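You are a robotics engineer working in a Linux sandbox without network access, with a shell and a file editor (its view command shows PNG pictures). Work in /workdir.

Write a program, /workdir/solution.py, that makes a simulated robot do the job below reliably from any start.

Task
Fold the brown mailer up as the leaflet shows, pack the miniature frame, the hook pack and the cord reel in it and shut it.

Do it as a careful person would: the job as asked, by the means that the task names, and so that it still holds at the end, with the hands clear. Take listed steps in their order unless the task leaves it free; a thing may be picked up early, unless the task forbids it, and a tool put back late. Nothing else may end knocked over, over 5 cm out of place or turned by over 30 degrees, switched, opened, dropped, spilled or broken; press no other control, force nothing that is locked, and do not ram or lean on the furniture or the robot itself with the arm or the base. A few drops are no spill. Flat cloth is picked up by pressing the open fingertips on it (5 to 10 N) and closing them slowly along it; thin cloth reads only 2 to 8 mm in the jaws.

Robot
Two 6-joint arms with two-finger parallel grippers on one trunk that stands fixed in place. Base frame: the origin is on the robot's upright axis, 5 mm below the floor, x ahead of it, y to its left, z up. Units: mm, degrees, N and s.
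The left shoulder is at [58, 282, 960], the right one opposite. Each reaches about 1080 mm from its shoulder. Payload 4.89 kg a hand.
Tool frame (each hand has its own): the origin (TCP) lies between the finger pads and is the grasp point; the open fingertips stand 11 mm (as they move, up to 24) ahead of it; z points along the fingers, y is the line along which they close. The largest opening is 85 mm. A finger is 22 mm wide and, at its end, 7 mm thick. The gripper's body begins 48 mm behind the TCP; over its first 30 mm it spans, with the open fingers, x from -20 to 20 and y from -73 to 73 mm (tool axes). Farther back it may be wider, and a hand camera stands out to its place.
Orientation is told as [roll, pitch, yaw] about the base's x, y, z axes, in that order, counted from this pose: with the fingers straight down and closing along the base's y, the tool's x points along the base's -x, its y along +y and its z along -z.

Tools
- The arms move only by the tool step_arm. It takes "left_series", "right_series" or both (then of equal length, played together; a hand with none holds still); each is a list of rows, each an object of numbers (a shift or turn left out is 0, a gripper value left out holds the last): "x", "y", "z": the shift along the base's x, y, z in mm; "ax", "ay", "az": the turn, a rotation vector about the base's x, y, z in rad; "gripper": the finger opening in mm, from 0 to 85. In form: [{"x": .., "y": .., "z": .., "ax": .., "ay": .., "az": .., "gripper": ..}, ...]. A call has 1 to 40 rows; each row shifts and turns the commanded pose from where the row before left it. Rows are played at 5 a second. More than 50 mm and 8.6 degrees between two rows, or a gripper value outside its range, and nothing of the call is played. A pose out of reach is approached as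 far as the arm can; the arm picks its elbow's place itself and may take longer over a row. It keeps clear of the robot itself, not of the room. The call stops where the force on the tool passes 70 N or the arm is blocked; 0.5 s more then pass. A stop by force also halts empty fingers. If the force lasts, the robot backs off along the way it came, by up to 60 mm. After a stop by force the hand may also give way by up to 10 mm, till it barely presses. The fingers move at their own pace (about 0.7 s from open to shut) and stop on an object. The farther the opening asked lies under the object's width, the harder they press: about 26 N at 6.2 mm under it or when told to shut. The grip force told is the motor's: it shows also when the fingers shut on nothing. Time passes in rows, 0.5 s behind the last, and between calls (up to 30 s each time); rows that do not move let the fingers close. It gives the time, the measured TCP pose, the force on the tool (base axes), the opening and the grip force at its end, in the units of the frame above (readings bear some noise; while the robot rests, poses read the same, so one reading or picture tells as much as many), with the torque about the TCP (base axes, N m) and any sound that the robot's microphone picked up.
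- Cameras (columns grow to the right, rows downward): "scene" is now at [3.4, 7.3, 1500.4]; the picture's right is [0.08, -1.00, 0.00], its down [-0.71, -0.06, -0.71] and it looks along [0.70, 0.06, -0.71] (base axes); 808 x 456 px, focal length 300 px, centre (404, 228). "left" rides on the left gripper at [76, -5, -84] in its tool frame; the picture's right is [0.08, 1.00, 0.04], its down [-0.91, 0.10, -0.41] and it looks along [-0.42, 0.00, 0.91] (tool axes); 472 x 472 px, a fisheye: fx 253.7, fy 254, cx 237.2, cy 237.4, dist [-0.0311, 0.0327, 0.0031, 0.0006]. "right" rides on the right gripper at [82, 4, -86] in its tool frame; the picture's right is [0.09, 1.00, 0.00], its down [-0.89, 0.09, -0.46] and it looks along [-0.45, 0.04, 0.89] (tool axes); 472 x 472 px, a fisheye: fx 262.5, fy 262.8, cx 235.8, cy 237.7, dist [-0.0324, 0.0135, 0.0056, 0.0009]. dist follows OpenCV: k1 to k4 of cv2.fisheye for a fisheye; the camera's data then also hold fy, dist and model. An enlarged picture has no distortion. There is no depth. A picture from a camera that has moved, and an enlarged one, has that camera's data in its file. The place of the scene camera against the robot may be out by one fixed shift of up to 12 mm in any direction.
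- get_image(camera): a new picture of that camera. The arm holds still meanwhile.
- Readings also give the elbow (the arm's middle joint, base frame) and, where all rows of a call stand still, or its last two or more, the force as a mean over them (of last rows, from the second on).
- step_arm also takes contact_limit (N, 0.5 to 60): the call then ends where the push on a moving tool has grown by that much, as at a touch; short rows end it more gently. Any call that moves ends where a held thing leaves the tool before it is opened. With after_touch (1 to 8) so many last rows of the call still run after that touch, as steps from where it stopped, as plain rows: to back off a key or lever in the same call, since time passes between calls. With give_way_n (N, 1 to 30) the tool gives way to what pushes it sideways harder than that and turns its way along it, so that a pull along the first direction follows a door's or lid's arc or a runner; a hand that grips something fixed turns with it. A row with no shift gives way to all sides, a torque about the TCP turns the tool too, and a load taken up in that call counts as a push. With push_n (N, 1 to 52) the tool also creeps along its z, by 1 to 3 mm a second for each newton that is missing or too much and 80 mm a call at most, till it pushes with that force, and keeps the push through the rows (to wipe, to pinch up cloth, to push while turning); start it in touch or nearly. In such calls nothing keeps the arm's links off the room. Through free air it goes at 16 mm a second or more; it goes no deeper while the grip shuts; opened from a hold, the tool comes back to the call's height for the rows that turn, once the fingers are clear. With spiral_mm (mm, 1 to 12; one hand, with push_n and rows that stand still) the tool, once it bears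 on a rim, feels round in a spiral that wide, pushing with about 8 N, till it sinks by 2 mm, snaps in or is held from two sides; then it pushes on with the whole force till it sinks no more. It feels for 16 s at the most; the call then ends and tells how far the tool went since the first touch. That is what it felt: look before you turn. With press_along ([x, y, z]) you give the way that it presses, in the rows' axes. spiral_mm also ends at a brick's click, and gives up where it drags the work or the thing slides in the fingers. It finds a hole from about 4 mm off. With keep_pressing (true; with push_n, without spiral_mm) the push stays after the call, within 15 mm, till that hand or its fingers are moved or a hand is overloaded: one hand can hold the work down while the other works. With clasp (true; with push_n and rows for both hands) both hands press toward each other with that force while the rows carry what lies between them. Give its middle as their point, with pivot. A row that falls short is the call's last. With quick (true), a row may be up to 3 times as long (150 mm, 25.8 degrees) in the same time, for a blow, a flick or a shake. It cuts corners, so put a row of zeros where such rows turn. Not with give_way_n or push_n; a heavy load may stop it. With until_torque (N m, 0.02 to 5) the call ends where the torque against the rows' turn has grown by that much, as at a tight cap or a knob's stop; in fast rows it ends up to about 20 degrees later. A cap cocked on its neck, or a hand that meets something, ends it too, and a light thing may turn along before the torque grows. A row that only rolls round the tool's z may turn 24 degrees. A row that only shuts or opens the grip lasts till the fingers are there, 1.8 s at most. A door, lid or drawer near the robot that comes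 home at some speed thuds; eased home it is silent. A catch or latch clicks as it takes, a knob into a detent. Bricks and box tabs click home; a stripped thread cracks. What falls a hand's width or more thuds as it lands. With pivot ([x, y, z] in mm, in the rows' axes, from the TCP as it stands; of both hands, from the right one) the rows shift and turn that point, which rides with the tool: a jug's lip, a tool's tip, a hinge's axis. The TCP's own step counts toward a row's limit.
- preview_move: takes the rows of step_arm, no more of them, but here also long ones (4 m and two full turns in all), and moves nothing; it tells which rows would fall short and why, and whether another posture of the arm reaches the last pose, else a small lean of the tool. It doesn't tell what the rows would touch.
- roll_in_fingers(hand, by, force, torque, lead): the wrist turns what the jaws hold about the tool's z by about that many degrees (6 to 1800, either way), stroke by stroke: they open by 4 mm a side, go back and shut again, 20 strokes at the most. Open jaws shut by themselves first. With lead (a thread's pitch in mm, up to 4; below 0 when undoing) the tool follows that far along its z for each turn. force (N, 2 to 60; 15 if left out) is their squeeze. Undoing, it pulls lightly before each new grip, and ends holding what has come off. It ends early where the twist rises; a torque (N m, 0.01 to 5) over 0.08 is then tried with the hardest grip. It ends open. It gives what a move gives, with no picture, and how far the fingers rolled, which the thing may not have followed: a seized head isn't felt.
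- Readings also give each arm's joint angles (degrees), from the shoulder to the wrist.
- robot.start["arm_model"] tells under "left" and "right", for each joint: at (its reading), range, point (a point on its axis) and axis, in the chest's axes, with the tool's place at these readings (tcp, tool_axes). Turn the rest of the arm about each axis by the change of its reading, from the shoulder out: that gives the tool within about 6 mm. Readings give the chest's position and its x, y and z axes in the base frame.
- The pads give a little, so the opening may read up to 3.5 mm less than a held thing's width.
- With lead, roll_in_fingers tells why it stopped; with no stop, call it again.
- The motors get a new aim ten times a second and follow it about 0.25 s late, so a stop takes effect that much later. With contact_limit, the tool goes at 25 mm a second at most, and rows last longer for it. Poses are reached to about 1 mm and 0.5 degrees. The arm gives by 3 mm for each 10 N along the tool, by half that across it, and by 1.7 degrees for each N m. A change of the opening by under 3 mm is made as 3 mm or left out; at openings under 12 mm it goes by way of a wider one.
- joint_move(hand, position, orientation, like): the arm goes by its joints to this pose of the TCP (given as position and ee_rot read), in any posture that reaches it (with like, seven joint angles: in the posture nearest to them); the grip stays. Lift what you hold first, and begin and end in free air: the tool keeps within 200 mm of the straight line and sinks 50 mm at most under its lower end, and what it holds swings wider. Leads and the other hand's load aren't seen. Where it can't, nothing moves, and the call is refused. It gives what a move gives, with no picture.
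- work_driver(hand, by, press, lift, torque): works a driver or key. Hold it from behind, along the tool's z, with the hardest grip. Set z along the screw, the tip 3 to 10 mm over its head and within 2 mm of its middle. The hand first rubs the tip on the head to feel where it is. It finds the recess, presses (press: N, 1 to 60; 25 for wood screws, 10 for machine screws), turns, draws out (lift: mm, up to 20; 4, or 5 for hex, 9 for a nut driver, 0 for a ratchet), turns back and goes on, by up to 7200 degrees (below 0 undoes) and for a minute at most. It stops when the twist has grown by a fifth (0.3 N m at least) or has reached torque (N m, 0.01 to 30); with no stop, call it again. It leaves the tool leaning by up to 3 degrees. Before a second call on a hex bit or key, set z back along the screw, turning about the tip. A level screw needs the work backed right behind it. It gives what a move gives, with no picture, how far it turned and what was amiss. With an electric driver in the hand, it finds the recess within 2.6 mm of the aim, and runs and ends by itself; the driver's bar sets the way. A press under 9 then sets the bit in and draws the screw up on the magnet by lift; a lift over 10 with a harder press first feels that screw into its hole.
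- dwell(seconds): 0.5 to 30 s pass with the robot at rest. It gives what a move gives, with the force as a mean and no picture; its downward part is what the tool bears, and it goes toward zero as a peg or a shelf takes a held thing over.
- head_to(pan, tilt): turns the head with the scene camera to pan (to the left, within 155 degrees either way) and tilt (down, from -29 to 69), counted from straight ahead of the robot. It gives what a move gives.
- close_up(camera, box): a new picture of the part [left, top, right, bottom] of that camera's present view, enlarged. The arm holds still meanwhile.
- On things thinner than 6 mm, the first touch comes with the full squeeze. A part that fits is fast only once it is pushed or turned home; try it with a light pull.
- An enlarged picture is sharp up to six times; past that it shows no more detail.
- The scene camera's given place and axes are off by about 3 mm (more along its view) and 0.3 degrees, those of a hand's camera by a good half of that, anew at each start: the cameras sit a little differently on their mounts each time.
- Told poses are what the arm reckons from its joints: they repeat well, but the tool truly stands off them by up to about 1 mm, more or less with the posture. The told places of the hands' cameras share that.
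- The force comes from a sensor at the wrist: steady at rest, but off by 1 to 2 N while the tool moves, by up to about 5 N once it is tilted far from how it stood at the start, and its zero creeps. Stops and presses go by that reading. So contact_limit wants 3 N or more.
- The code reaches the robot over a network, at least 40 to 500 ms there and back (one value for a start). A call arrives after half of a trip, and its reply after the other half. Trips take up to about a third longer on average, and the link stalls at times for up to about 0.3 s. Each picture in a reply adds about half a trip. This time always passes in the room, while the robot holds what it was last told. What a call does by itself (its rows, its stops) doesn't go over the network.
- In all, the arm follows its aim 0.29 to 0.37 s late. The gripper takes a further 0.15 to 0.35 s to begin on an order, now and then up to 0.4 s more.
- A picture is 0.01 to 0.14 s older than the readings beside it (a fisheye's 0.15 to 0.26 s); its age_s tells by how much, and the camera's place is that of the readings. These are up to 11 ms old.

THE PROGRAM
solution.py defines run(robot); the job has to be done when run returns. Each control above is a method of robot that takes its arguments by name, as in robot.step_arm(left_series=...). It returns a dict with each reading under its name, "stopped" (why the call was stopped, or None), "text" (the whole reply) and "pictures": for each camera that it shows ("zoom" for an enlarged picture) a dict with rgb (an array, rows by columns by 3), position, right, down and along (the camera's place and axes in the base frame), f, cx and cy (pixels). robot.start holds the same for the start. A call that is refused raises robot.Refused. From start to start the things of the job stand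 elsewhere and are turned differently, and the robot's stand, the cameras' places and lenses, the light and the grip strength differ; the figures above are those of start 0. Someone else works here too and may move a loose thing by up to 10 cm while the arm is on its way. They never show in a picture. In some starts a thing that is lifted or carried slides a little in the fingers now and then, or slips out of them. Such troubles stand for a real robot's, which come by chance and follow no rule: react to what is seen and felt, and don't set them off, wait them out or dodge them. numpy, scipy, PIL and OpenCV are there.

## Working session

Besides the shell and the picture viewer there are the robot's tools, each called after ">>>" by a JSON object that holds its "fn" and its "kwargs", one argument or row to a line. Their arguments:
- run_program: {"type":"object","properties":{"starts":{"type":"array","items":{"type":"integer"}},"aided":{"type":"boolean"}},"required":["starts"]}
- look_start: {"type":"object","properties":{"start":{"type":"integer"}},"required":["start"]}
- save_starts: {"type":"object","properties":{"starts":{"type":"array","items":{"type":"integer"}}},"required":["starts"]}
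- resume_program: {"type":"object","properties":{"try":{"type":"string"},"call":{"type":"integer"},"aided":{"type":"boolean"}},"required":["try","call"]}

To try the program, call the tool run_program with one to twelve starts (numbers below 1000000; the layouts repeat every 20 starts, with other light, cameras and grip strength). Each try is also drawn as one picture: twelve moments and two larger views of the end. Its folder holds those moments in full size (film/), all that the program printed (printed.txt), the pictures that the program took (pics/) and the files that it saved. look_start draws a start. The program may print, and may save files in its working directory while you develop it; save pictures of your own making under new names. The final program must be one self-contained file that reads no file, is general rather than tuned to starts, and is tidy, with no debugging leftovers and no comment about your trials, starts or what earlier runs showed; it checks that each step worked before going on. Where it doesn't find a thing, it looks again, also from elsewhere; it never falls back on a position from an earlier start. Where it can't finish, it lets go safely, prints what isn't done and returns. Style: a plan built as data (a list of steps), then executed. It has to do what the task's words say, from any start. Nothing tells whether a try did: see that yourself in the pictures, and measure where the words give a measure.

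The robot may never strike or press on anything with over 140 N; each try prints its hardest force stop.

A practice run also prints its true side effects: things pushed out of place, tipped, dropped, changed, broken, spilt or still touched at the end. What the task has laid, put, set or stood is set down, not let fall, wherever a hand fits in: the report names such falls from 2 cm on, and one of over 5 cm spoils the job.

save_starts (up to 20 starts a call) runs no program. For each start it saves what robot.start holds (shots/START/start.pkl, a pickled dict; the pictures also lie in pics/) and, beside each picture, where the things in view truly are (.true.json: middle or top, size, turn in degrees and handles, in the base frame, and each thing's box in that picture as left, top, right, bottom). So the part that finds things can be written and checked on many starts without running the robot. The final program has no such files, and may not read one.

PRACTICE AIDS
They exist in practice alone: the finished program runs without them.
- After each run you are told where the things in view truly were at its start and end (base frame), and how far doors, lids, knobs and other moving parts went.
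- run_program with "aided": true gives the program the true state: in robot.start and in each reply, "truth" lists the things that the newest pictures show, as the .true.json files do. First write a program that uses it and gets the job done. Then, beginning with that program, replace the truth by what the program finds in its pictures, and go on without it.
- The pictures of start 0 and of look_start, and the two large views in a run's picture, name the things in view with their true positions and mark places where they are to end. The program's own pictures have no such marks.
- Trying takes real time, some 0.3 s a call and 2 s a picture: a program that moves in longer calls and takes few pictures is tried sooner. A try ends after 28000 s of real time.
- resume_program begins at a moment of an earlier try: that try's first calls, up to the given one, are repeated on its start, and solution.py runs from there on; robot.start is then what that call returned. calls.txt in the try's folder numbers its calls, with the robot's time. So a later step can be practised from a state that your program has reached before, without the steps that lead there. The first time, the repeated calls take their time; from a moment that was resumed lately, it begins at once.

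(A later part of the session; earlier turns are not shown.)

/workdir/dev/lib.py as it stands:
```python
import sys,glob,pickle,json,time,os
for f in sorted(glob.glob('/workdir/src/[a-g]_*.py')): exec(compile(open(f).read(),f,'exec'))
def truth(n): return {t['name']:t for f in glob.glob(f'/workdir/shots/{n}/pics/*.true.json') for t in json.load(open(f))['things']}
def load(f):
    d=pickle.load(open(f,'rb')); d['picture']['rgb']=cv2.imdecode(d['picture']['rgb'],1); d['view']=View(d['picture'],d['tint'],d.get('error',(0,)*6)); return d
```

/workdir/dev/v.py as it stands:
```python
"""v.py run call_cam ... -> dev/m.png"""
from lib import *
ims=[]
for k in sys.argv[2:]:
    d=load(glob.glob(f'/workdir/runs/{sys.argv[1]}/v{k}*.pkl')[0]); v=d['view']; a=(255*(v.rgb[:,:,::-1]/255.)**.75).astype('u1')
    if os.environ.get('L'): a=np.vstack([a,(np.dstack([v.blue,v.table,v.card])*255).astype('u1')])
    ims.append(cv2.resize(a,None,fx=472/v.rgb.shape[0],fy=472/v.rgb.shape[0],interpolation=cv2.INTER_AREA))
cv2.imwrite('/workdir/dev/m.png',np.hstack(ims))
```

>>> {"fn": "run_program", "kwargs": {
  "starts": [40,42,43,44,45,47,53,54],
  "aided": true
}}

```text
start 40: the program ran to its end; ended at 909 s after 447 calls; force stops 0; side effects: none; picture: runs/042_start40/film.png
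truly, at the start (base frame, mm): brown mailer middle [646.0, -76.0, 747.0], turned -53.0 degrees; miniature frame middle [610.0, 229.0, 753.0], turned 172.0 degrees; brown mailer inside top [650.0, -74.0, 748.0], turned -53.0 degrees; hook pack middle [958.0, -2.0, 754.0], turned 97.0 degrees; cord reel middle [869.0, 109.0, 755.0], turned -75.0 degrees; brown mailer front wall middle [581.0, -126.0, 747.0], turned to 0.0 degrees (shut 90.0, open 0.0); brown mailer left front ear middle [515.0, -38.0, 747.0], turned to -0.0 degrees (shut 90.0, open 0.0); brown mailer right front ear middle [648.0, -213.0, 747.0], turned to -0.0 degrees (shut 90.0, open 0.0); mailer leaflet middle [866.0, 290.0, 878.0], turned -39.0 degrees; brown mailer left outer wall middle [577.0, 15.0, 747.0], turned to -0.0 degrees (shut 90.0, open 0.0); brown mailer right outer wall middle [716.0, -168.0, 747.0], turned to -0.0 degrees (shut 90.0, open 0.0); brown mailer left wall top middle [559.0, 39.0, 747.0], turned to 0.0 degrees (shut 90.0, open 0.0); brown mailer right wall top middle [734.0, -192.0, 747.0], turned to 0.0 degrees (shut 90.0, open 0.0); door lever middle [613.0, 671.0, 1026.0], turned to -0.0 degrees (shut 0.0, open 40.0); brown mailer left inner wall middle [541.0, 62.0, 747.0], turned to 0.0 degrees (shut 90.0, open 0.0); brown mailer back wall middle [713.0, -26.0, 747.0], turned to -0.0 degrees (shut 90.0, open 0.0)
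truly, at the end (base frame, mm): brown mailer middle [558.0, 3.0, 747.0], turned -87.0 degrees; miniature frame middle [558.0, 39.0, 756.0], turned -175.0 degrees; brown mailer inside top [562.0, 4.0, 748.0], turned -87.0 degrees; hook pack middle [958.0, -2.0, 754.0], turned 97.0 degrees; cord reel middle [869.0, 109.0, 755.0], turned -75.0 degrees; brown mailer right lid wing middle [639.0, -89.0, 852.0], turned to -1.5 degrees (shut 90.0, open 0.0); brown mailer right wall top middle [562.0, -82.0, 799.0], turned to 93.6 degrees (shut 90.0, open 0.0); brown mailer right front ear middle [530.0, -83.0, 772.0], turned to 89.5 degrees (shut 90.0, open 0.0); brown mailer right outer wall middle [562.0, -85.0, 773.0], turned to 89.5 degrees (shut 90.0, open 0.0); brown mailer right inner wall middle [562.0, -78.0, 773.0], turned to 85.6 degrees (shut 90.0, open 0.0); brown mailer right back ear middle [593.0, -80.0, 772.0], turned to 89.5 degrees (shut 90.0, open 0.0); brown mailer lid middle [634.0, 7.0, 851.0], turned to -22.3 degrees (shut 90.0, open 0.0); brown mailer tuck flap middle [663.0, 9.0, 923.0], turned to -1.9 degrees (shut 90.0, open 0.0); brown mailer front wall middle [501.0, 1.0, 773.0], turned to 89.6 degrees (shut 90.0, open 0.0); brown mailer back wall middle [614.0, 6.0, 773.0], turned to 90.6 degrees (shut 90.0, open 0.0); brown mailer left wall top middle [553.0, 89.0, 799.0], turned to 92.5 degrees (shut 90.0, open 0.0)
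truly, parts that move: brown mailer front wall turns from 90 (shut) to 0 (open) degrees: 0 at the start, 0 to 136.5 on the way, 89.6 at the end; brown mailer left front ear turns from 90 (shut) to 0 (open) degrees: -0 at the start, -3.8 to 164 on the way, 89.5 at the end; brown mailer right front ear turns from 90 (shut) to 0 (open) degrees: -0 at the start, -3.8 to 162.3 on the way, 89.5 at the end; brown mailer left outer wall turns from 90 (shut) to 0 (open) degrees: -0 at the start, -0 to 90.5 on the way, 89.5 at the end; brown mailer right outer wall turns from 90 (shut) to 0 (open) degrees: -0 at the start, -0 to 90.6 on the way, 89.5 at the end; brown mailer left wall top turns from 90 (shut) to 0 (open) degrees: 0 at the start, -0.1 to 98.3 on the way, 92.5 at the end; brown mailer right wall top turns from 90 (shut) to 0 (open) degrees: 0 at the start, 0 to 99 on the way, 93.6 at the end; door lever turns from 0 (shut) to 40 (open) degrees: -0 at the start, -0 to -0 on the way, -0 at the end
Trying to pack the hook pack: the hook pack cannot be reached without knocking something
Trying to pack the hook pack: the hook pack cannot be reached without knocking something
Trying to pack the hook pack: the hook pack cannot be reached without knocking something
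FAILED pack the hook pack

start 42: the program ran to its end; ended at 337 s after 156 calls; force stops 1, the hardest at 70 N; side effects: none; picture: runs/042_start42/film.png
truly, at the start (base frame, mm): brown mailer middle [530.0, 49.0, 751.0], turned -65.0 degrees; miniature frame middle [613.0, 271.0, 757.0], turned -90.0 degrees; brown mailer inside top [534.0, 51.0, 752.0], turned -65.0 degrees; hook pack middle [934.0, -1.0, 758.0], turned -151.0 degrees; cord reel middle [673.0, -167.0, 758.0], turned 129.0 degrees; brown mailer left back ear middle [557.0, 183.0, 751.0], turned to 0.0 degrees (shut 90.0, open 0.0); brown mailer left inner wall middle [456.0, 206.0, 751.0], turned to 0.0 degrees (shut 90.0, open 0.0); brown mailer left wall top middle [469.0, 180.0, 751.0], turned to 0.0 degrees (shut 90.0, open 0.0); brown mailer left lid wing middle [639.0, 206.0, 751.0], turned to 0.0 degrees (shut 90.0, open 0.0); brown mailer left outer wall middle [481.0, 153.0, 751.0], turned to -0.0 degrees (shut 90.0, open 0.0); brown mailer back wall middle [606.0, 84.0, 751.0], turned to -0.0 degrees (shut 90.0, open 0.0); brown mailer left front ear middle [410.0, 113.0, 751.0], turned to -0.0 degrees (shut 90.0, open 0.0); brown mailer lid middle [679.0, 119.0, 751.0], turned to -0.0 degrees (shut 90.0, open 0.0); brown mailer right inner wall middle [605.0, -109.0, 751.0], turned to 0.0 degrees (shut 90.0, open 0.0); brown mailer right wall top middle [592.0, -82.0, 751.0], turned to 0.0 degrees (shut 90.0, open 0.0); brown mailer tuck flap middle [749.0, 152.0, 751.0], turned to -0.0 degrees (shut 90.0, open 0.0)
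truly, at the end (base frame, mm): brown mailer middle [545.0, 54.0, 751.0], turned -68.0 degrees; miniature frame middle [613.0, 271.0, 757.0], turned -90.0 degrees; brown mailer inside top [548.0, 55.0, 752.0], turned -68.0 degrees; hook pack middle [934.0, -1.0, 758.0], turned -151.0 degrees; cord reel middle [673.0, -167.0, 758.0], turned 129.0 degrees; brown mailer right lid wing middle [646.0, -9.0, 859.0], turned to 0.0 degrees (shut 90.0, open 0.0); brown mailer right front ear middle [510.0, -79.0, 751.0], turned to 0.1 degrees (shut 90.0, open 0.0); brown mailer left lid wing middle [574.0, 170.0, 859.0], turned to 0.0 degrees (shut 90.0, open 0.0); brown mailer right wall top middle [599.0, -80.0, 751.0], turned to 0.0 degrees (shut 90.0, open 0.0); brown mailer right inner wall middle [610.0, -108.0, 751.0], turned to -0.0 degrees (shut 90.0, open 0.0); brown mailer right outer wall middle [588.0, -53.0, 751.0], turned to 0.0 degrees (shut 90.0, open 0.0); brown mailer left front ear middle [428.0, 125.0, 751.0], turned to 0.1 degrees (shut 90.0, open 0.0); brown mailer left inner wall middle [479.0, 215.0, 751.0], turned to 0.0 degrees (shut 90.0, open 0.0); brown mailer left wall top middle [490.0, 188.0, 751.0], turned to -0.0 degrees (shut 90.0, open 0.0); brown mailer tuck flap middle [621.0, 85.0, 935.0], turned to -1.3 degrees (shut 90.0, open 0.0); brown mailer left outer wall middle [501.0, 160.0, 751.0], turned to 0.0 degrees (shut 90.0, open 0.0)
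truly, parts that move: brown mailer left back ear turns from 90 (shut) to 0 (open) degrees: 0 at the start, -56 to 0 on the way, -27.4 at the end; brown mailer left inner wall turns from 90 (shut) to 0 (open) degrees: 0 at the start, 0 to 0 on the way, 0 at the end; brown mailer left wall top turns from 90 (shut) to 0 (open) degrees: 0 at the start, 0 to 0 on the way, -0 at the end; brown mailer left lid wing turns from 90 (shut) to 0 (open) degrees: 0 at the start, 0 to 0 on the way, 0 at the end; brown mailer left outer wall turns from 90 (shut) to 0 (open) degrees: -0 at the start, -0 to 0.2 on the way, 0 at the end; brown mailer back wall turns from 90 (shut) to 0 (open) degrees: -0 at the start, -0 to 155.4 on the way, 83.7 at the end; brown mailer left front ear turns from 90 (shut) to 0 (open) degrees: -0 at the start, -0 to 0.1 on the way, 0.1 at the end; brown mailer lid turns from 90 (shut) to 0 (open) degrees: -0 at the start, -15.6 to 15.5 on the way, -2.3 at the end
Trying to fold the front wall up: stopped in row 4 (right hand): the force on the tool passed its limit at 70 N (the readings are from after the stop) (hand on the other arm); the commanded pose is now the measured one
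Trying to fold the right front ear in: the left jaws read 0 mm, not 2 to 6
Trying to fold the right front ear in: the left jaws read 0 mm, not 2 to 6
Trying to fold the right front ear in: the left jaws read 0 mm, not 2 to 6
FAILED fold the right front ear in

start 43: the program ran to its end; ended at 1109 s after 478 calls; force stops 0; side effects: none; picture: runs/042_start43/film.png
truly, at the start (base frame, mm): brown mailer middle [584.0, -111.0, 741.0], turned -58.0 degrees; miniature frame middle [672.0, 177.0, 748.0], turned -51.0 degrees; brown mailer inside top [587.0, -109.0, 742.0], turned -58.0 degrees; hook pack middle [856.0, -100.0, 748.0], turned -119.0 degrees; cord reel middle [808.0, -225.0, 749.0], turned 140.0 degrees; brown mailer right front ear middle [571.0, -247.0, 741.0], turned to -0.0 degrees (shut 90.0, open 0.0); brown mailer right inner wall middle [675.0, -259.0, 741.0], turned to 0.0 degrees (shut 90.0, open 0.0); brown mailer right wall top middle [659.0, -234.0, 741.0], turned to 0.0 degrees (shut 90.0, open 0.0); box frame door middle [878.0, -256.0, 921.0], turned to 105.0 degrees (shut 0.0, open 105.0); brown mailer left inner wall middle [492.0, 37.0, 741.0], turned to 0.0 degrees (shut 90.0, open 0.0); brown mailer left back ear middle [596.0, 25.0, 741.0], turned to 0.0 degrees (shut 90.0, open 0.0); brown mailer left wall top middle [508.0, 12.0, 741.0], turned to 0.0 degrees (shut 90.0, open 0.0); brown mailer right outer wall middle [644.0, -209.0, 741.0], turned to -0.0 degrees (shut 90.0, open 0.0); brown mailer left outer wall middle [523.0, -13.0, 741.0], turned to -0.0 degrees (shut 90.0, open 0.0); brown mailer left lid wing middle [674.0, 58.0, 741.0], turned to 0.0 degrees (shut 90.0, open 0.0); brown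 mailer left front ear middle [456.0, -61.0, 741.0], turned to -0.0 degrees (shut 90.0, open 0.0)
truly, at the end (base frame, mm): brown mailer middle [524.0, -39.0, 741.0], turned -81.0 degrees; miniature frame middle [523.0, -2.0, 751.0], turned 2.0 degrees; brown mailer inside top [528.0, -39.0, 742.0], turned -81.0 degrees; hook pack middle [553.0, -64.0, 751.0], turned -171.0 degrees; cord reel middle [808.0, -225.0, 749.0], turned 140.0 degrees; brown mailer right lid wing middle [613.0, -122.0, 847.0], turned to 0.0 degrees (shut 90.0, open 0.0); brown mailer right wall top middle [538.0, -123.0, 794.0], turned to 93.3 degrees (shut 90.0, open 0.0); brown mailer right front ear middle [506.0, -129.0, 766.0], turned to 89.5 degrees (shut 90.0, open 0.0); brown mailer right outer wall middle [538.0, -127.0, 768.0], turned to 89.5 degrees (shut 90.0, open 0.0); brown mailer right inner wall middle [537.0, -120.0, 767.0], turned to 85.9 degrees (shut 90.0, open 0.0); brown mailer right back ear middle [569.0, -118.0, 766.0], turned to 89.5 degrees (shut 90.0, open 0.0); brown mailer lid middle [597.0, -27.0, 846.0], turned to -17.9 degrees (shut 90.0, open 0.0); brown mailer tuck flap middle [623.0, -23.0, 919.0], turned to -3.5 degrees (shut 90.0, open 0.0); brown mailer front wall middle [468.0, -49.0, 767.0], turned to 89.7 degrees (shut 90.0, open 0.0); brown mailer back wall middle [580.0, -30.0, 768.0], turned to 89.4 degrees (shut 90.0, open 0.0); brown mailer left wall top middle [510.0, 45.0, 794.0], turned to 92.5 degrees (shut 90.0, open 0.0)
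truly, parts that move: brown mailer right front ear turns from 90 (shut) to 0 (open) degrees: -0 at the start, -3.7 to 164.3 on the way, 89.5 at the end; brown mailer right inner wall turns from 90 (shut) to 0 (open) degrees: 0 at the start, 0 to 112.2 on the way, 85.9 at the end; brown mailer right wall top turns from 90 (shut) to 0 (open) degrees: 0 at the start, 0 to 99 on the way, 93.3 at the end; box frame door turns from 0 (shut) to 105 (open) degrees: 105 at the start, 105 to 105 on the way, 105 at the end; brown mailer left inner wall turns from 90 (shut) to 0 (open) degrees: 0 at the start, 0 to 111.5 on the way, 86.7 at the end; brown mailer left back ear turns from 90 (shut) to 0 (open) degrees: 0 at the start, -59.7 to 161.5 on the way, 89.5 at the end; brown mailer left wall top turns from 90 (shut) to 0 (open) degrees: 0 at the start, 0 to 98.2 on the way, 92.5 at the end; brown mailer right outer wall turns from 90 (shut) to 0 (open) degrees: -0 at the start, -0 to 90.7 on the way, 89.5 at the end
Trying to pack the cord reel: the cord reel cannot be reached without knocking something
Trying to pack the cord reel: the cord reel cannot be reached without knocking something
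Trying to pack the cord reel: the cord reel cannot be reached without knocking something
FAILED pack the cord reel

start 44: the program ran to its end; ended at 874 s after 416 calls; force stops 0; side effects: none; picture: runs/042_start44/film.png
truly, at the start (base frame, mm): brown mailer middle [530.0, -78.0, 738.0], turned -40.0 degrees; miniature frame middle [511.0, 159.0, 745.0], turned 23.0 degrees; brown mailer inside top [533.0, -75.0, 740.0], turned -40.0 degrees; hook pack middle [887.0, -161.0, 746.0], turned -60.0 degrees; cord reel middle [789.0, -192.0, 746.0], turned 148.0 degrees; box frame door middle [845.0, -228.0, 920.0], turned to 105.0 degrees (shut 0.0, open 105.0); brown mailer left lid wing middle [563.0, 111.0, 738.0], turned to 0.0 degrees (shut 90.0, open 0.0); box frame middle [822.0, -404.0, 764.0], turned -7.0 degrees; left brass clasp middle [741.0, -551.0, 779.0], turned to 80.0 degrees (shut 0.0, open 80.0); brown mailer left back ear middle [499.0, 55.0, 738.0], turned to 0.0 degrees (shut 90.0, open 0.0); brown mailer lid middle [636.0, 48.0, 738.0], turned to -0.0 degrees (shut 90.0, open 0.0); brown mailer right inner wall middle [663.0, -190.0, 738.0], turned to 0.0 degrees (shut 90.0, open 0.0); brown mailer tuck flap middle [686.0, 107.0, 738.0], turned to -0.0 degrees (shut 90.0, open 0.0); brown mailer right front ear middle [561.0, -211.0, 738.0], turned to -0.0 degrees (shut 90.0, open 0.0); brown mailer right wall top middle [641.0, -171.0, 738.0], turned to 0.0 degrees (shut 90.0, open 0.0); brown mailer back wall middle [584.0, -14.0, 738.0], turned to -0.0 degrees (shut 90.0, open 0.0)
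truly, at the end (base frame, mm): brown mailer middle [511.0, -107.0, 738.0], turned -77.0 degrees; miniature frame middle [507.0, -68.0, 748.0], turned 9.0 degrees; brown mailer inside top [515.0, -107.0, 740.0], turned -77.0 degrees; hook pack middle [543.0, -128.0, 749.0], turned 13.0 degrees; cord reel middle [492.0, -138.0, 749.0], turned -108.0 degrees; brown mailer right wall top middle [531.0, -190.0, 791.0], turned to 93.2 degrees (shut 90.0, open 0.0); brown mailer right front ear middle [500.0, -198.0, 764.0], turned to 89.5 degrees (shut 90.0, open 0.0); brown mailer right outer wall middle [532.0, -194.0, 765.0], turned to 89.5 degrees (shut 90.0, open 0.0); door lever middle [735.0, 568.0, 1018.0], turned to -0.0 degrees (shut 0.0, open 40.0); brown mailer right lid wing middle [529.0, -181.0, 770.0], turned to 94.3 degrees (shut 90.0, open 0.0); brown mailer right inner wall middle [530.0, -187.0, 765.0], turned to 86.0 degrees (shut 90.0, open 0.0); brown mailer right back ear middle [561.0, -183.0, 763.0], turned to 89.5 degrees (shut 90.0, open 0.0); brown mailer front wall middle [456.0, -121.0, 765.0], turned to 89.3 degrees (shut 90.0, open 0.0); brown mailer tuck flap middle [459.0, -120.0, 764.0], turned to 88.3 degrees (shut 90.0, open 0.0); brown mailer lid middle [512.0, -107.0, 789.0], turned to 91.2 degrees (shut 90.0, open 0.0)
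truly, parts that move: box frame door turns from 0 (shut) to 105 (open) degrees: 105 at the start, 105 to 105 on the way, 105 at the end; brown mailer left lid wing turns from 90 (shut) to 0 (open) degrees: 0 at the start, 0 to 160.9 on the way, 94.3 at the end; left brass clasp turns from 0 (shut) to 80 (open) degrees: 80 at the start, 80 to 80 on the way, 80 at the end; brown mailer left back ear turns from 90 (shut) to 0 (open) degrees: 0 at the start, -58.7 to 161.1 on the way, 89.5 at the end; brown mailer lid turns from 90 (shut) to 0 (open) degrees: -0 at the start, -58.2 to 91.2 on the way, 91.2 at the end; brown mailer right inner wall turns from 90 (shut) to 0 (open) degrees: 0 at the start, 0 to 111.4 on the way, 86 at the end; brown mailer tuck flap turns from 90 (shut) to 0 (open) degrees: -0 at the start, -15.7 to 110.8 on the way, 88.3 at the end; brown mailer right front ear turns from 90 (shut) to 0 (open) degrees: -0 at the start, -6.4 to 163.2 on the way, 89.5 at the end

start 45: the program ran to its end; ended at 1068 s after 512 calls; force stops 0; side effects: none; picture: runs/042_start45/film.png
truly, at the start (base frame, mm): brown mailer middle [736.0, -110.0, 746.0], turned -36.0 degrees; miniature frame middle [672.0, 143.0, 753.0], turned 18.0 degrees; brown mailer inside top [738.0, -107.0, 747.0], turned -36.0 degrees; hook pack middle [779.0, 159.0, 752.0], turned -157.0 degrees; cord reel middle [980.0, -50.0, 753.0], turned 81.0 degrees; brown mailer front wall middle [687.0, -177.0, 746.0], turned to 0.0 degrees (shut 90.0, open 0.0); brown mailer left front ear middle [599.0, -112.0, 746.0], turned to -0.0 degrees (shut 90.0, open 0.0); brown mailer right front ear middle [777.0, -241.0, 746.0], turned to -0.0 degrees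 (shut 90.0, open 0.0); brown mailer left outer wall middle [643.0, -43.0, 746.0], turned to -0.0 degrees (shut 90.0, open 0.0); door lever middle [744.0, 589.0, 1025.0], turned to -0.0 degrees (shut 0.0, open 40.0); brown mailer right outer wall middle [829.0, -178.0, 746.0], turned to -0.0 degrees (shut 90.0, open 0.0); brown mailer left wall top middle [618.0, -25.0, 746.0], turned to 0.0 degrees (shut 90.0, open 0.0); brown mailer right wall top middle [853.0, -195.0, 746.0], turned to 0.0 degrees (shut 90.0, open 0.0); brown mailer left lid wing middle [755.0, 80.0, 746.0], turned to 0.0 degrees (shut 90.0, open 0.0); brown mailer left inner wall middle [595.0, -8.0, 746.0], turned to 0.0 degrees (shut 90.0, open 0.0); brown mailer right inner wall middle [877.0, -212.0, 746.0], turned to 0.0 degrees (shut 90.0, open 0.0)
truly, at the end (base frame, mm): brown mailer middle [592.0, -48.0, 746.0], turned -62.0 degrees; miniature frame middle [581.0, -10.0, 756.0], turned -163.0 degrees; brown mailer inside top [595.0, -46.0, 747.0], turned -62.0 degrees; hook pack middle [585.0, -86.0, 755.0], turned -152.0 degrees; cord reel middle [626.0, -57.0, 756.0], turned 64.0 degrees; brown mailer left wall top middle [552.0, 27.0, 798.0], turned to 92.4 degrees (shut 90.0, open 0.0); brown mailer right wall top middle [631.0, -124.0, 798.0], turned to 93.7 degrees (shut 90.0, open 0.0); brown mailer left front ear middle [524.0, 12.0, 771.0], turned to 89.5 degrees (shut 90.0, open 0.0); brown mailer left outer wall middle [550.0, 30.0, 772.0], turned to 89.5 degrees (shut 90.0, open 0.0); brown mailer left lid wing middle [556.0, 19.0, 778.0], turned to 92.8 degrees (shut 90.0, open 0.0); brown mailer right outer wall middle [633.0, -127.0, 772.0], turned to 89.5 degrees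 (shut 90.0, open 0.0); brown mailer right lid wing middle [627.0, -115.0, 778.0], turned to 95.5 degrees (shut 90.0, open 0.0); brown mailer left inner wall middle [554.0, 24.0, 772.0], turned to 86.8 degrees (shut 90.0, open 0.0); brown mailer right inner wall middle [630.0, -120.0, 772.0], turned to 85.5 degrees (shut 90.0, open 0.0); brown mailer lid middle [592.0, -48.0, 797.0], turned to 90.5 degrees (shut 90.0, open 0.0); brown mailer tuck flap middle [544.0, -73.0, 773.0], turned to 89.0 degrees (shut 90.0, open 0.0)
truly, parts that move: brown mailer front wall turns from 90 (shut) to 0 (open) degrees: 0 at the start, 0 to 135.6 on the way, 89.4 at the end; brown mailer left front ear turns from 90 (shut) to 0 (open) degrees: -0 at the start, -2.4 to 162.9 on the way, 89.5 at the end; brown mailer right front ear turns from 90 (shut) to 0 (open) degrees: -0 at the start, -2.4 to 168 on the way, 89.5 at the end; brown mailer left outer wall turns from 90 (shut) to 0 (open) degrees: -0 at the start, -0 to 90.5 on the way, 89.5 at the end; door lever turns from 0 (shut) to 40 (open) degrees: -0 at the start, -0 to -0 on the way, -0 at the end; brown mailer right outer wall turns from 90 (shut) to 0 (open) degrees: -0 at the start, -0 to 90.6 on the way, 89.5 at the end; brown mailer left wall top turns from 90 (shut) to 0 (open) degrees: 0 at the start, 0 to 98.3 on the way, 92.4 at the end; brown mailer right wall top turns from 90 (shut) to 0 (open) degrees: 0 at the start, 0 to 98.9 on the way, 93.7 at the end
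Trying to pack the hook pack: the left jaws read 25 mm, not 27 to 39
Trying to shut the lid: the pictures do not show the fold
Trying to shut the lid: the pictures do not show the fold
Trying to shut the lid: the pictures do not show the fold
FAILED shut the lid

start 47: the program ran to its end; ended at 247 s after 131 calls; force stops 3, the hardest at 93 N; side effects: none; picture: runs/042_start47/film.png
truly, at the start (base frame, mm): brown mailer middle [496.0, -116.0, 736.0], turned -23.0 degrees; miniature frame middle [490.0, 167.0, 743.0], turned 166.0 degrees; brown mailer inside top [497.0, -112.0, 737.0], turned -23.0 degrees; hook pack middle [821.0, -62.0, 743.0], turned 78.0 degrees; cord reel middle [733.0, -113.0, 743.0], turned 136.0 degrees; left brass clasp middle [641.0, -380.0, 778.0], turned to 80.0 degrees (shut 0.0, open 80.0); brown mailer tuck flap middle [589.0, 108.0, 736.0], turned to -0.0 degrees (shut 90.0, open 0.0); mailer leaflet middle [795.0, 193.0, 867.0], turned -46.0 degrees; brown mailer left lid wing middle [471.0, 74.0, 736.0], turned to 0.0 degrees (shut 90.0, open 0.0); brown mailer lid middle [559.0, 36.0, 736.0], turned to -0.0 degrees (shut 90.0, open 0.0); right brass clasp middle [729.0, -471.0, 778.0], turned to 80.0 degrees (shut 0.0, open 80.0); brown mailer right front ear middle [565.0, -234.0, 736.0], turned to -0.0 degrees (shut 90.0, open 0.0); brown mailer right inner wall middle [656.0, -183.0, 736.0], turned to 0.0 degrees (shut 90.0, open 0.0); brown mailer right lid wing middle [648.0, 0.0, 736.0], turned to 0.0 degrees (shut 90.0, open 0.0); brown mailer right wall top middle [629.0, -172.0, 736.0], turned to 0.0 degrees (shut 90.0, open 0.0); brown mailer right outer wall middle [602.0,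 -160.0, 736.0], turned to -0.0 degrees (shut 90.0, open 0.0)
truly, at the end (base frame, mm): brown mailer middle [512.0, -158.0, 736.0], turned -23.0 degrees; miniature frame middle [490.0, 167.0, 743.0], turned 166.0 degrees; brown mailer inside top [514.0, -154.0, 737.0], turned -23.0 degrees; hook pack middle [821.0, -62.0, 743.0], turned 78.0 degrees; cord reel middle [733.0, -113.0, 743.0], turned 136.0 degrees; brown mailer right lid wing middle [635.0, -115.0, 838.0], turned to 0.0 degrees (shut 90.0, open 0.0); brown mailer left lid wing middle [458.0, -39.0, 838.0], turned to 0.0 degrees (shut 90.0, open 0.0); brown mailer right inner wall middle [673.0, -226.0, 736.0], turned to 0.0 degrees (shut 90.0, open 0.0); brown mailer right wall top middle [646.0, -214.0, 736.0], turned to -0.0 degrees (shut 90.0, open 0.0); left brass clasp middle [650.0, -393.0, 778.0], turned to 80.0 degrees (shut 0.0, open 80.0); brown mailer right outer wall middle [618.0, -203.0, 736.0], turned to 0.0 degrees (shut 90.0, open 0.0); brown mailer right front ear middle [581.0, -276.0, 736.0], turned to 0.0 degrees (shut 90.0, open 0.0); brown mailer left inner wall middle [352.0, -89.0, 736.0], turned to -0.0 degrees (shut 90.0, open 0.0); brown mailer left wall top middle [379.0, -101.0, 736.0], turned to -0.0 degrees (shut 90.0, open 0.0); brown mailer right back ear middle [638.0, -134.0, 760.0], turned to -28.9 degrees (shut 90.0, open 0.0); brown mailer left outer wall middle [407.0, -112.0, 736.0], turned to 0.0 degrees (shut 90.0, open 0.0)
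truly, parts that move: left brass clasp turns from 0 (shut) to 80 (open) degrees: 80 at the start, 80 to 80 on the way, 80 at the end; brown mailer tuck flap turns from 90 (shut) to 0 (open) degrees: -0 at the start, -15.6 to 4.4 on the way, -2.1 at the end; brown mailer left lid wing turns from 90 (shut) to 0 (open) degrees: 0 at the start, 0 to 0 on the way, 0 at the end; brown mailer lid turns from 90 (shut) to 0 (open) degrees: -0 at the start, -44.7 to 17.1 on the way, -22.7 at the end; right brass clasp turns from 0 (shut) to 80 (open) degrees: 80 at the start, 80 to 80 on the way, 80 at the end; brown mailer right front ear turns from 90 (shut) to 0 (open) degrees: -0 at the start, -0 to -0 on the way, 0 at the end; brown mailer right inner wall turns from 90 (shut) to 0 (open) degrees: 0 at the start, 0 to 0 on the way, 0 at the end; brown mailer right lid wing turns from 90 (shut) to 0 (open) degrees: 0 at the start, 0 to 0 on the way, 0 at the end
Trying to fold the front wall up: stopped in row 13 (right hand): the force on the tool passed its limit at 70 N (the readings are from after the stop); the commanded pose is now the measured one
Trying to fold the front wall up: stopped in row 4 (right hand): the force on the tool passed its limit at 83 N (the readings are from after the stop) (hand on the other arm); the commanded pose is now the measured one
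Trying to fold the front wall up: stopped in row 13 (right hand): the force on the tool passed its limit at 93 N (the readings are from after the stop) (hand on the other arm); the commanded pose is now the measured one
FAILED fold the front wall up

start 53: the program ran to its end; ended at 861 s after 400 calls; force stops 0; side effects: none; picture: runs/042_start53/film.png
truly, at the start (base frame, mm): brown mailer middle [557.0, 41.0, 748.0], turned -107.0 degrees; miniature frame middle [771.0, 186.0, 755.0], turned -20.0 degrees; brown mailer inside top [561.0, 39.0, 749.0], turned -107.0 degrees; hook pack middle [763.0, -223.0, 755.0], turned -7.0 degrees; cord reel middle [719.0, -153.0, 755.0], turned -114.0 degrees; left brass clasp middle [537.0, -220.0, 791.0], turned to 80.0 degrees (shut 0.0, open 80.0); right brass clasp middle [439.0, -305.0, 791.0], turned to 80.0 degrees (shut 0.0, open 80.0); brown mailer right inner wall middle [506.0, -126.0, 748.0], turned to 0.0 degrees (shut 90.0, open 0.0); brown mailer right wall top middle [514.0, -98.0, 748.0], turned to 0.0 degrees (shut 90.0, open 0.0); brown mailer left inner wall middle [609.0, 207.0, 748.0], turned to 0.0 degrees (shut 90.0, open 0.0); brown mailer right outer wall middle [523.0, -69.0, 748.0], turned to -0.0 degrees (shut 90.0, open 0.0); brown mailer right back ear middle [603.0, -88.0, 748.0], turned to 0.0 degrees (shut 90.0, open 0.0); brown mailer left wall top middle [600.0, 179.0, 748.0], turned to 0.0 degrees (shut 90.0, open 0.0); brown mailer left outer wall middle [591.0, 150.0, 748.0], turned to -0.0 degrees (shut 90.0, open 0.0); box frame middle [597.0, -388.0, 774.0], turned -139.0 degrees; brown mailer right front ear middle [447.0, -40.0, 748.0], turned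 to -0.0 degrees (shut 90.0, open 0.0)
truly, at the end (base frame, mm): brown mailer middle [565.0, 123.0, 748.0], turned -100.0 degrees; miniature frame middle [572.0, 163.0, 758.0], turned 172.0 degrees; brown mailer inside top [569.0, 123.0, 749.0], turned -100.0 degrees; hook pack middle [585.0, 92.0, 758.0], turned -11.0 degrees; cord reel middle [533.0, 104.0, 758.0], turned 146.0 degrees; right brass clasp middle [439.0, -305.0, 791.0], turned to 80.0 degrees (shut 0.0, open 80.0); left brass clasp middle [537.0, -220.0, 791.0], turned to 80.0 degrees (shut 0.0, open 80.0); brown mailer left wall top middle [580.0, 207.0, 801.0], turned to 93.5 degrees (shut 90.0, open 0.0); box frame middle [597.0, -388.0, 774.0], turned -139.0 degrees; brown mailer left front ear middle [548.0, 213.0, 773.0], turned to 89.5 degrees (shut 90.0, open 0.0); box frame door middle [721.0, -530.0, 940.0], turned to 105.0 degrees (shut 0.0, open 105.0); brown mailer left outer wall middle [581.0, 211.0, 775.0], turned to 89.5 degrees (shut 90.0, open 0.0); brown mailer left lid wing middle [578.0, 198.0, 780.0], turned to 93.9 degrees (shut 90.0, open 0.0); brown mailer left inner wall middle [579.0, 203.0, 774.0], turned to 85.7 degrees (shut 90.0, open 0.0); brown mailer front wall middle [509.0, 133.0, 774.0], turned to 89.4 degrees (shut 90.0, open 0.0); brown mailer tuck flap middle [512.0, 133.0, 775.0], turned to 88.9 degrees (shut 90.0, open 0.0)
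truly, parts that move: left brass clasp turns from 0 (shut) to 80 (open) degrees: 80 at the start, 80 to 80 on the way, 80 at the end; right brass clasp turns from 0 (shut) to 80 (open) degrees: 80 at the start, 80 to 80 on the way, 80 at the end; brown mailer right inner wall turns from 90 (shut) to 0 (open) degrees: 0 at the start, 0 to 113.3 on the way, 86.7 at the end; brown mailer right wall top turns from 90 (shut) to 0 (open) degrees: 0 at the start, 0 to 99 on the way, 92.6 at the end; brown mailer left inner wall turns from 90 (shut) to 0 (open) degrees: 0 at the start, 0 to 111.2 on the way, 85.7 at the end; brown mailer right outer wall turns from 90 (shut) to 0 (open) degrees: -0 at the start, -0 to 90.6 on the way, 89.5 at the end; brown mailer right back ear turns from 90 (shut) to 0 (open) degrees: 0 at the start, -59.7 to 163.4 on the way, 89.5 at the end; brown mailer left wall top turns from 90 (shut) to 0 (open) degrees: 0 at the start, 0 to 99 on the way, 93.5 at the end

start 54: the program ran to its end; ended at 922 s after 469 calls; force stops 0; side effects: none; picture: runs/042_start54/film.png
truly, at the start (base frame, mm): brown mailer middle [568.0, -121.0, 751.0], turned -71.0 degrees; miniature frame middle [633.0, 131.0, 758.0], turned -134.0 degrees; brown mailer inside top [572.0, -120.0, 752.0], turned -71.0 degrees; hook pack middle [871.0, -199.0, 758.0], turned 114.0 degrees; cord reel middle [783.0, -249.0, 759.0], turned -164.0 degrees; brown mailer right inner wall middle [625.0, -286.0, 751.0], turned to 0.0 degrees (shut 90.0, open 0.0); brown mailer right wall top middle [615.0, -258.0, 751.0], turned to 0.0 degrees (shut 90.0, open 0.0); brown mailer left inner wall middle [512.0, 44.0, 751.0], turned to 0.0 degrees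 (shut 90.0, open 0.0); left brass clasp middle [686.0, -500.0, 790.0], turned to 80.0 degrees (shut 0.0, open 80.0); brown mailer right outer wall middle [605.0, -230.0, 751.0], turned to -0.0 degrees (shut 90.0, open 0.0); brown mailer left wall top middle [522.0, 16.0, 751.0], turned to 0.0 degrees (shut 90.0, open 0.0); brown mailer right front ear middle [526.0, -251.0, 751.0], turned to -0.0 degrees (shut 90.0, open 0.0); brown mailer left back ear middle [610.0, 9.0, 751.0], turned to 0.0 degrees (shut 90.0, open 0.0); brown mailer left outer wall middle [531.0, -12.0, 751.0], turned to -0.0 degrees (shut 90.0, open 0.0); brown mailer right back ear middle [681.0, -199.0, 751.0], turned to 0.0 degrees (shut 90.0, open 0.0); brown mailer left lid wing middle [694.0, 23.0, 751.0], turned to 0.0 degrees (shut 90.0, open 0.0)
truly, at the end (base frame, mm): brown mailer middle [507.0, -87.0, 751.0], turned -63.0 degrees; miniature frame middle [488.0, -49.0, 761.0], turned 28.0 degrees; brown mailer inside top [510.0, -85.0, 752.0], turned -63.0 degrees; hook pack middle [537.0, -103.0, 761.0], turned -154.0 degrees; cord reel middle [492.0, -122.0, 762.0], turned -92.0 degrees; brown mailer left wall top middle [468.0, -11.0, 804.0], turned to 90.5 degrees (shut 90.0, open 0.0); brown mailer right wall top middle [545.0, -163.0, 804.0], turned to 93.7 degrees (shut 90.0, open 0.0); brown mailer left front ear middle [439.0, -25.0, 776.0], turned to 89.5 degrees (shut 90.0, open 0.0); brown mailer right front ear middle [516.0, -177.0, 776.0], turned to 89.5 degrees (shut 90.0, open 0.0); brown mailer left outer wall middle [466.0, -8.0, 778.0], turned to 89.5 degrees (shut 90.0, open 0.0); brown mailer right outer wall middle [547.0, -166.0, 778.0], turned to 89.5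 degrees (shut 90.0, open 0.0); brown mailer left lid wing middle [473.0, -20.0, 784.0], turned to 97.2 degrees (shut 90.0, open 0.0); brown mailer right lid wing middle [541.0, -154.0, 784.0], turned to 94.6 degrees (shut 90.0, open 0.0); brown mailer left inner wall middle [470.0, -14.0, 778.0], turned to 88.8 degrees (shut 90.0, open 0.0); brown mailer right inner wall middle [543.0, -159.0, 777.0], turned to 85.5 degrees (shut 90.0, open 0.0); brown mailer left back ear middle [496.0, 4.0, 776.0], turned to 89.5 degrees (shut 90.0, open 0.0)
truly, parts that move: brown mailer right inner wall turns from 90 (shut) to 0 (open) degrees: 0 at the start, 0 to 112.9 on the way, 85.5 at the end; brown mailer right wall top turns from 90 (shut) to 0 (open) degrees: 0 at the start, 0 to 99 on the way, 93.7 at the end; brown mailer left inner wall turns from 90 (shut) to 0 (open) degrees: 0 at the start, 0 to 112.4 on the way, 88.8 at the end; left brass clasp turns from 0 (shut) to 80 (open) degrees: 80 at the start, 80 to 80 on the way, 80 at the end; brown mailer right outer wall turns from 90 (shut) to 0 (open) degrees: -0 at the start, -0 to 90.6 on the way, 89.5 at the end; brown mailer left wall top turns from 90 (shut) to 0 (open) degrees: 0 at the start, 0 to 98.6 on the way, 90.5 at the end; brown mailer right front ear turns from 90 (shut) to 0 (open) degrees: -0 at the start, -7.1 to 162.7 on the way, 89.5 at the end; brown mailer left back ear turns from 90 (shut) to 0 (open) degrees: 0 at the start, -66.1 to 163.7 on the way, 89.5 at the end
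Trying to shut the lid: the pictures do not show the fold
Trying to shut the lid: the pictures do not show the fold
Trying to shut the lid: the pictures do not show the fold
FAILED shut the lid
```

```bash
cd /workdir; for n in 42 47; do echo "## $n"; grep -E "^plan" runs/042_start$n/log.txt; awk '/== fold the front wall/,/== fold the right front/' runs/042_start$n/log.txt | cut -c1-170 | head -32; done
```

```text
## 42
plan 38 [('left', [148.0, 70.0], -64), ('right', [145.0, 63.0], -64), ('right', [185.0, 143.0], -72)] left
== fold the front wall up right call 79 t 168
[80] release R(1 -101 6|-1 -1 3|0) 
[81] lift_off R(1 -101 105|0 -2 0|0) 
[82] release R(165 -35 175|0 0 0|0) eRB=-28 
[83] hover L(-30 8 107|-1 0 1|0) eLB=-28 
  # locate err [-1.2 -1.3 -0.5] 0.6 back 87/90 lid 1/-2
[87] drag L(-31 6 8|0 0 0|0) 
[88] drag L(-31 5 3|-1 -1 11|0) 
[89] drag L(-30 -75 3|-1 0 11|0) B=88 mailer(-1 -2 2 y1 t0) 
[90] drag L(-29 -75 2|-5 -3 34|0) 
  # locate err [-0.6 -0.8 -0.5] 0.5 back 87/88 lid 0/-2
[94] raise_front R(26 -93 6|7 -6 15|62) 
[95] raise_front R(25 -53 45|5 -15 -5|60) 
[96] raise_front R(18 -15 52|-1 -49 20|60) mailer(3 8 2 y0 t0) 
[97] raise_front R(25 -18 53|0 -2 2|60) ['stopped in row 4 (right hand): the force on the tool passed its limit at 70 N (the readings are from after the stop) (hand on th
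[98] withdraw R(25 -21 56|1 -3 3|74) 
[99] withdraw R(165 -42 176|0 0 1|74) 
[100] release L(-27 -65 4|-1 -1 3|0) 
[101] lift_off L(-28 -65 104|-1 0 1|0) 
[102] release L(-164 -41 174|0 0 1|0) 
[103] hover L(-29 7 108|0 1 0|0) 
  # locate err [-1.3 -1.  -0.5] 0.4 back 84/87 lid 1/-2
[107] drag L(-31 7 9|-1 1 1|0) 
[108] drag L(-30 7 3|-2 -1 11|0) 
[109] drag L(-32 -80 3|1 2 10|0) 
[110] drag L(-32 -80 2|-5 -2 35|0) 
  # locate err [-1.1 -0.5 -0.5] 0.6 back 84/86 lid 1/-2
[114] raise_front R(26 -97 7|8 -6 14|62) 
[115] raise_front R(25 -57 47|3 -15 -4|60) 
[116] raise_front R(26 -7 49|14 -13 13|60) 
[117] raise_front R(26 -90 111|0 -1 0|60) 
[118] perform R(164 -41 176|0 0 0|60) 
## 47
plan 39 [('left', [288.0, 95.0], -23), ('right', [374.0, 48.0], -23), ('right', [294.0, 128.0], -96)] right
== fold the front wall up right call 76 t 145
[77] release R(0 -28 5|2 -1 4|0) 
[78] lift_off R(-1 -29 104|-1 -1 0|0) 
[79] release R(168 -38 175|0 0 0|0) 
[80] hover L(-29 9 108|0 0 0|0) 
  # locate err [-0.8 -1.3 -0.4] 0.7 back 84/87 lid -14/-18
[84] drag L(-32 9 9|0 -1 1|0) 
[85] drag L(-32 8 3|-2 1 12|0) 
[86] drag L(31 -72 3|2 -1 10|0) lid=-23 mailer(29 -27 2 y-1 t0) ['the left forearm leant on something, up to 7 N']
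[87] drag L(31 -72 3|-5 3 34|0) 
  # locate err [-0.7 -0.3 -0.4] 0.1 back 83/86 lid -20/-23
[91] raise_front R(27 -91 83|1 0 1|61) ['stopped in row 13 (right hand): the force on the tool passed its limit at 70 N (the readings are from after the stop); the comman
[92] withdraw R(27 -92 83|1 -3 1|75) 
[93] withdraw R(164 -39 174|0 0 1|75) 
[94] release L(3 -45 4|0 -1 1|0) 
[95] lift_off L(3 -45 103|0 -1 1|0) 
[96] release L(-166 -40 175|1 0 0|0) 
[97] hover L(-31 8 109|0 -1 1|0) 
  # locate err [-0.9 -0.6 -0.4] 0.1 back 83/86 lid -18/-23
[101] drag L(-32 7 9|0 -1 1|0) 
[102] drag L(-31 7 3|-2 0 11|0) 
[103] drag L(3 -44 3|0 2 11|0) 
[104] drag L(3 -44 3|-6 6 35|0) 
  # locate err [-1.4  0.9 -0.4] 0.1 back 83/86 lid -19/-23
[108] raise_front R(17 -95 16|-20 -19 49|61) 
[109] raise_front R(17 -86 17|-15 -15 26|61) mailer(2 4 2 y0 t0) ['stopped in row 4 (right hand): the force on the tool passed its limit at 83 N (the readings are from af
[110] withdraw R(18 -91 19|-3 -13 8|73) 
[111] withdraw R(166 -39 177|0 0 1|75) 
[112] release L(4 -43 4|1 -1 1|0) 
[113] lift_off L(4 -43 104|0 -1 0|0) 
[114] release L(-167 -39 175|0 -1 0|0) 
[115] hover L(-31 9 109|0 0 1|0) 
```

View /workdir/runs/042_start47/film.png

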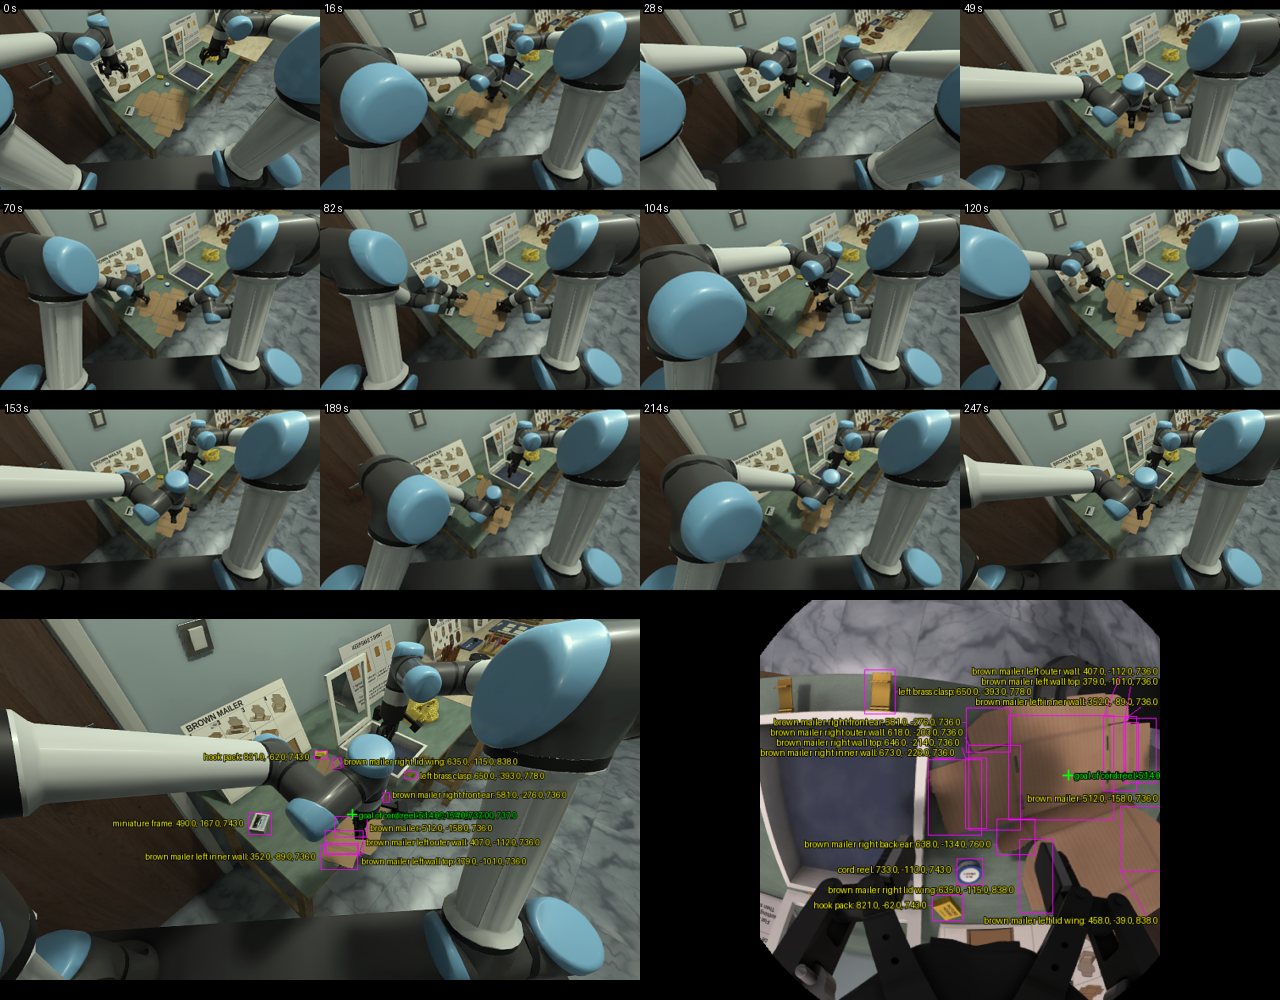

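```bash
cd /workdir && for r in 041_start2 041_start7; do echo "## $r"; awk '/== fold the front wall/,/== fold the right front/' runs/$r/log.txt | grep -E "raise_front|drag" | cut -c1-150; done; echo; awk '/== lift the back/,/== fold the front wall/' runs/042_start47/log.txt | grep -v feel | cut -c1-170; awk '/== fold the front wall/,/== fold the right front/' runs/042_start42/log.txt | tail -3; cd dev; python3 v.py 042_start42 092 093 121
```

```text
## 041_start2
[83] drag L(-28 8 8|1 -1 1|0) 
[84] drag L(-28 8 3|-1 -2 12|0) 
[85] drag L(-27 0 3|-1 0 14|0) B=87 mailer(1 -7 2 y0 t0) 
[86] drag L(-27 0 3|-4 -4 35|0) 
[90] raise_front R(28 -91 3|0 1 0|60) 
[91] raise_front R(27 -52 47|2 -4 -2|60) F=58 
[92] raise_front R(26 -2 44|1 -3 4|60) F=136 eLF=-3 eRF=-3 
[93] raise_front R(27 -86 111|0 1 -1|60) F=77 
## 041_start7
[82] drag L(-31 8 8|-1 0 1|0) 
[83] drag L(-31 9 3|-2 2 11|0) 
[84] drag L(9 -59 3|1 -1 10|0) B=82 mailer(36 -56 2 y6 t0) 
[85] drag L(9 -59 3|-8 3 36|0) 
[89] raise_front R(26 -89 1|2 -1 2|60) 
[90] raise_front R(26 -50 46|2 -6 2|61) F=59 
[91] raise_front R(26 -1 43|2 -4 7|61) F=137 eLF=-5 eRF=-5 
[92] raise_front R(26 -85 109|3 0 2|60) F=78 eLF=-1 eRF=-1 

== lift the back wall left call 25 t 33
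[26] hover R(1 -25 110|0 -1 1|0) 
  # locate err [ 0.7 -0.  -0.4] 0.2 back -0/-0 lid 1/-0
[30] drag R(1 -26 10|0 -1 1|0) 
[31] drag R(0 -26 4|-2 -2 12|0) 
[32] drag R(1 -36 4|0 -2 11|0) mailer(0 -9 2 y0 t0) 
[33] drag R(1 -36 3|-2 -4 37|0) 
  # locate err [ 1.4  0.3 -0.4] 0.4 back 0/-0 lid -0/-0
[37] lift_tuck L(-15 234 6|1 0 1|85) 
[43] lift_tuck L(-14 232 2|0 1 3|85) 
[52] lift_tuck L(-10 224 35|1 3 1|85) B=4 lid=4 
[53] raise_back L(-9 148 174|-1 1 2|85) B=37 lid=17 tuck=4 
[54] raise_back L(-11 174 130|0 1 2|3) B=39 lid=12 tuck=-1 
[59] raise_back L(-9 -8 168|-1 5 -8|3) F=2 B=107 lid=5 tuck=-16 mailer(0 1 4 y0 t2) 
[60] raise_back L(-10 73 181|3 -1 -9|3) B=79 tuck=-2 
[61] raise_back L(-11 80 251|0 -1 0|50) B=55 mailer(0 1 2 y0 t0) 
[62] raise_back L(-168 40 250|0 0 0|0) 
[63] perform L(-163 -39 174|0 0 1|0) 
  # locate err [ 2.   0.  -0.4] 0.7 back 54/55 lid 7/5
  # ev 0.00
== set the back wall upright left call 66 t 115
[67] set_back L(0 203 124|0 0 1|0) 
[68] set_back L(2 61 46|0 2 2|0) B=93 
[69] set_back L(3 19 20|-3 6 17|0) B=154 lid=-44 eLB=-57 eRB=-57 
[70] set_back L(3 19 20|-3 6 16|0) 
[71] set_back L(0 156 243|0 0 0|0) B=87 lid=-18 eRB=-29 
[72] set_back L(-168 40 250|0 0 0|0) eLB=-29 
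[73] perform L(-163 -39 175|0 0 0|0) 
  # locate err [ 1.1 -0.6 -0.4] 0.6 back 83/87 lid -13/-18
  # ev 0.00
== fold the front wall up right call 76 t 145
  # locate err [ -0.3 -44.6  -0.5] 0.6 back 77/86 lid -5/-2
  # ev 0.69
== fold the right front ear in right call 121 t 264
```

View /workdir/dev/m.png

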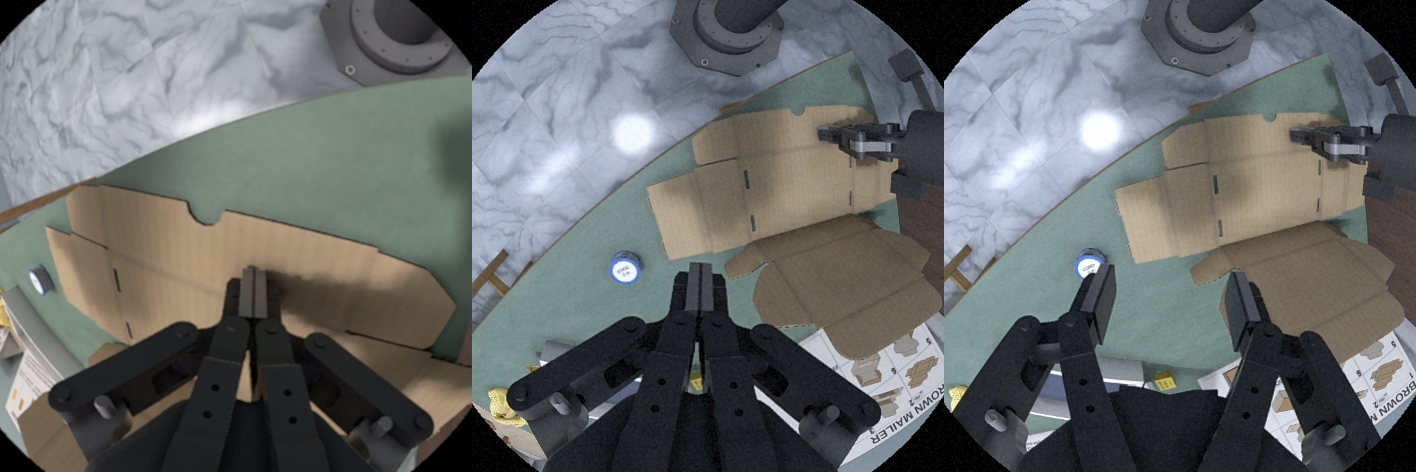

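>>> {"fn": "save_starts", "kwargs": {
  "starts": [47]
}}

```text
shots/47: start.pkl, pics/000_scene.true.json, pics/000_right.true.json, pics/000_left.true.json
```

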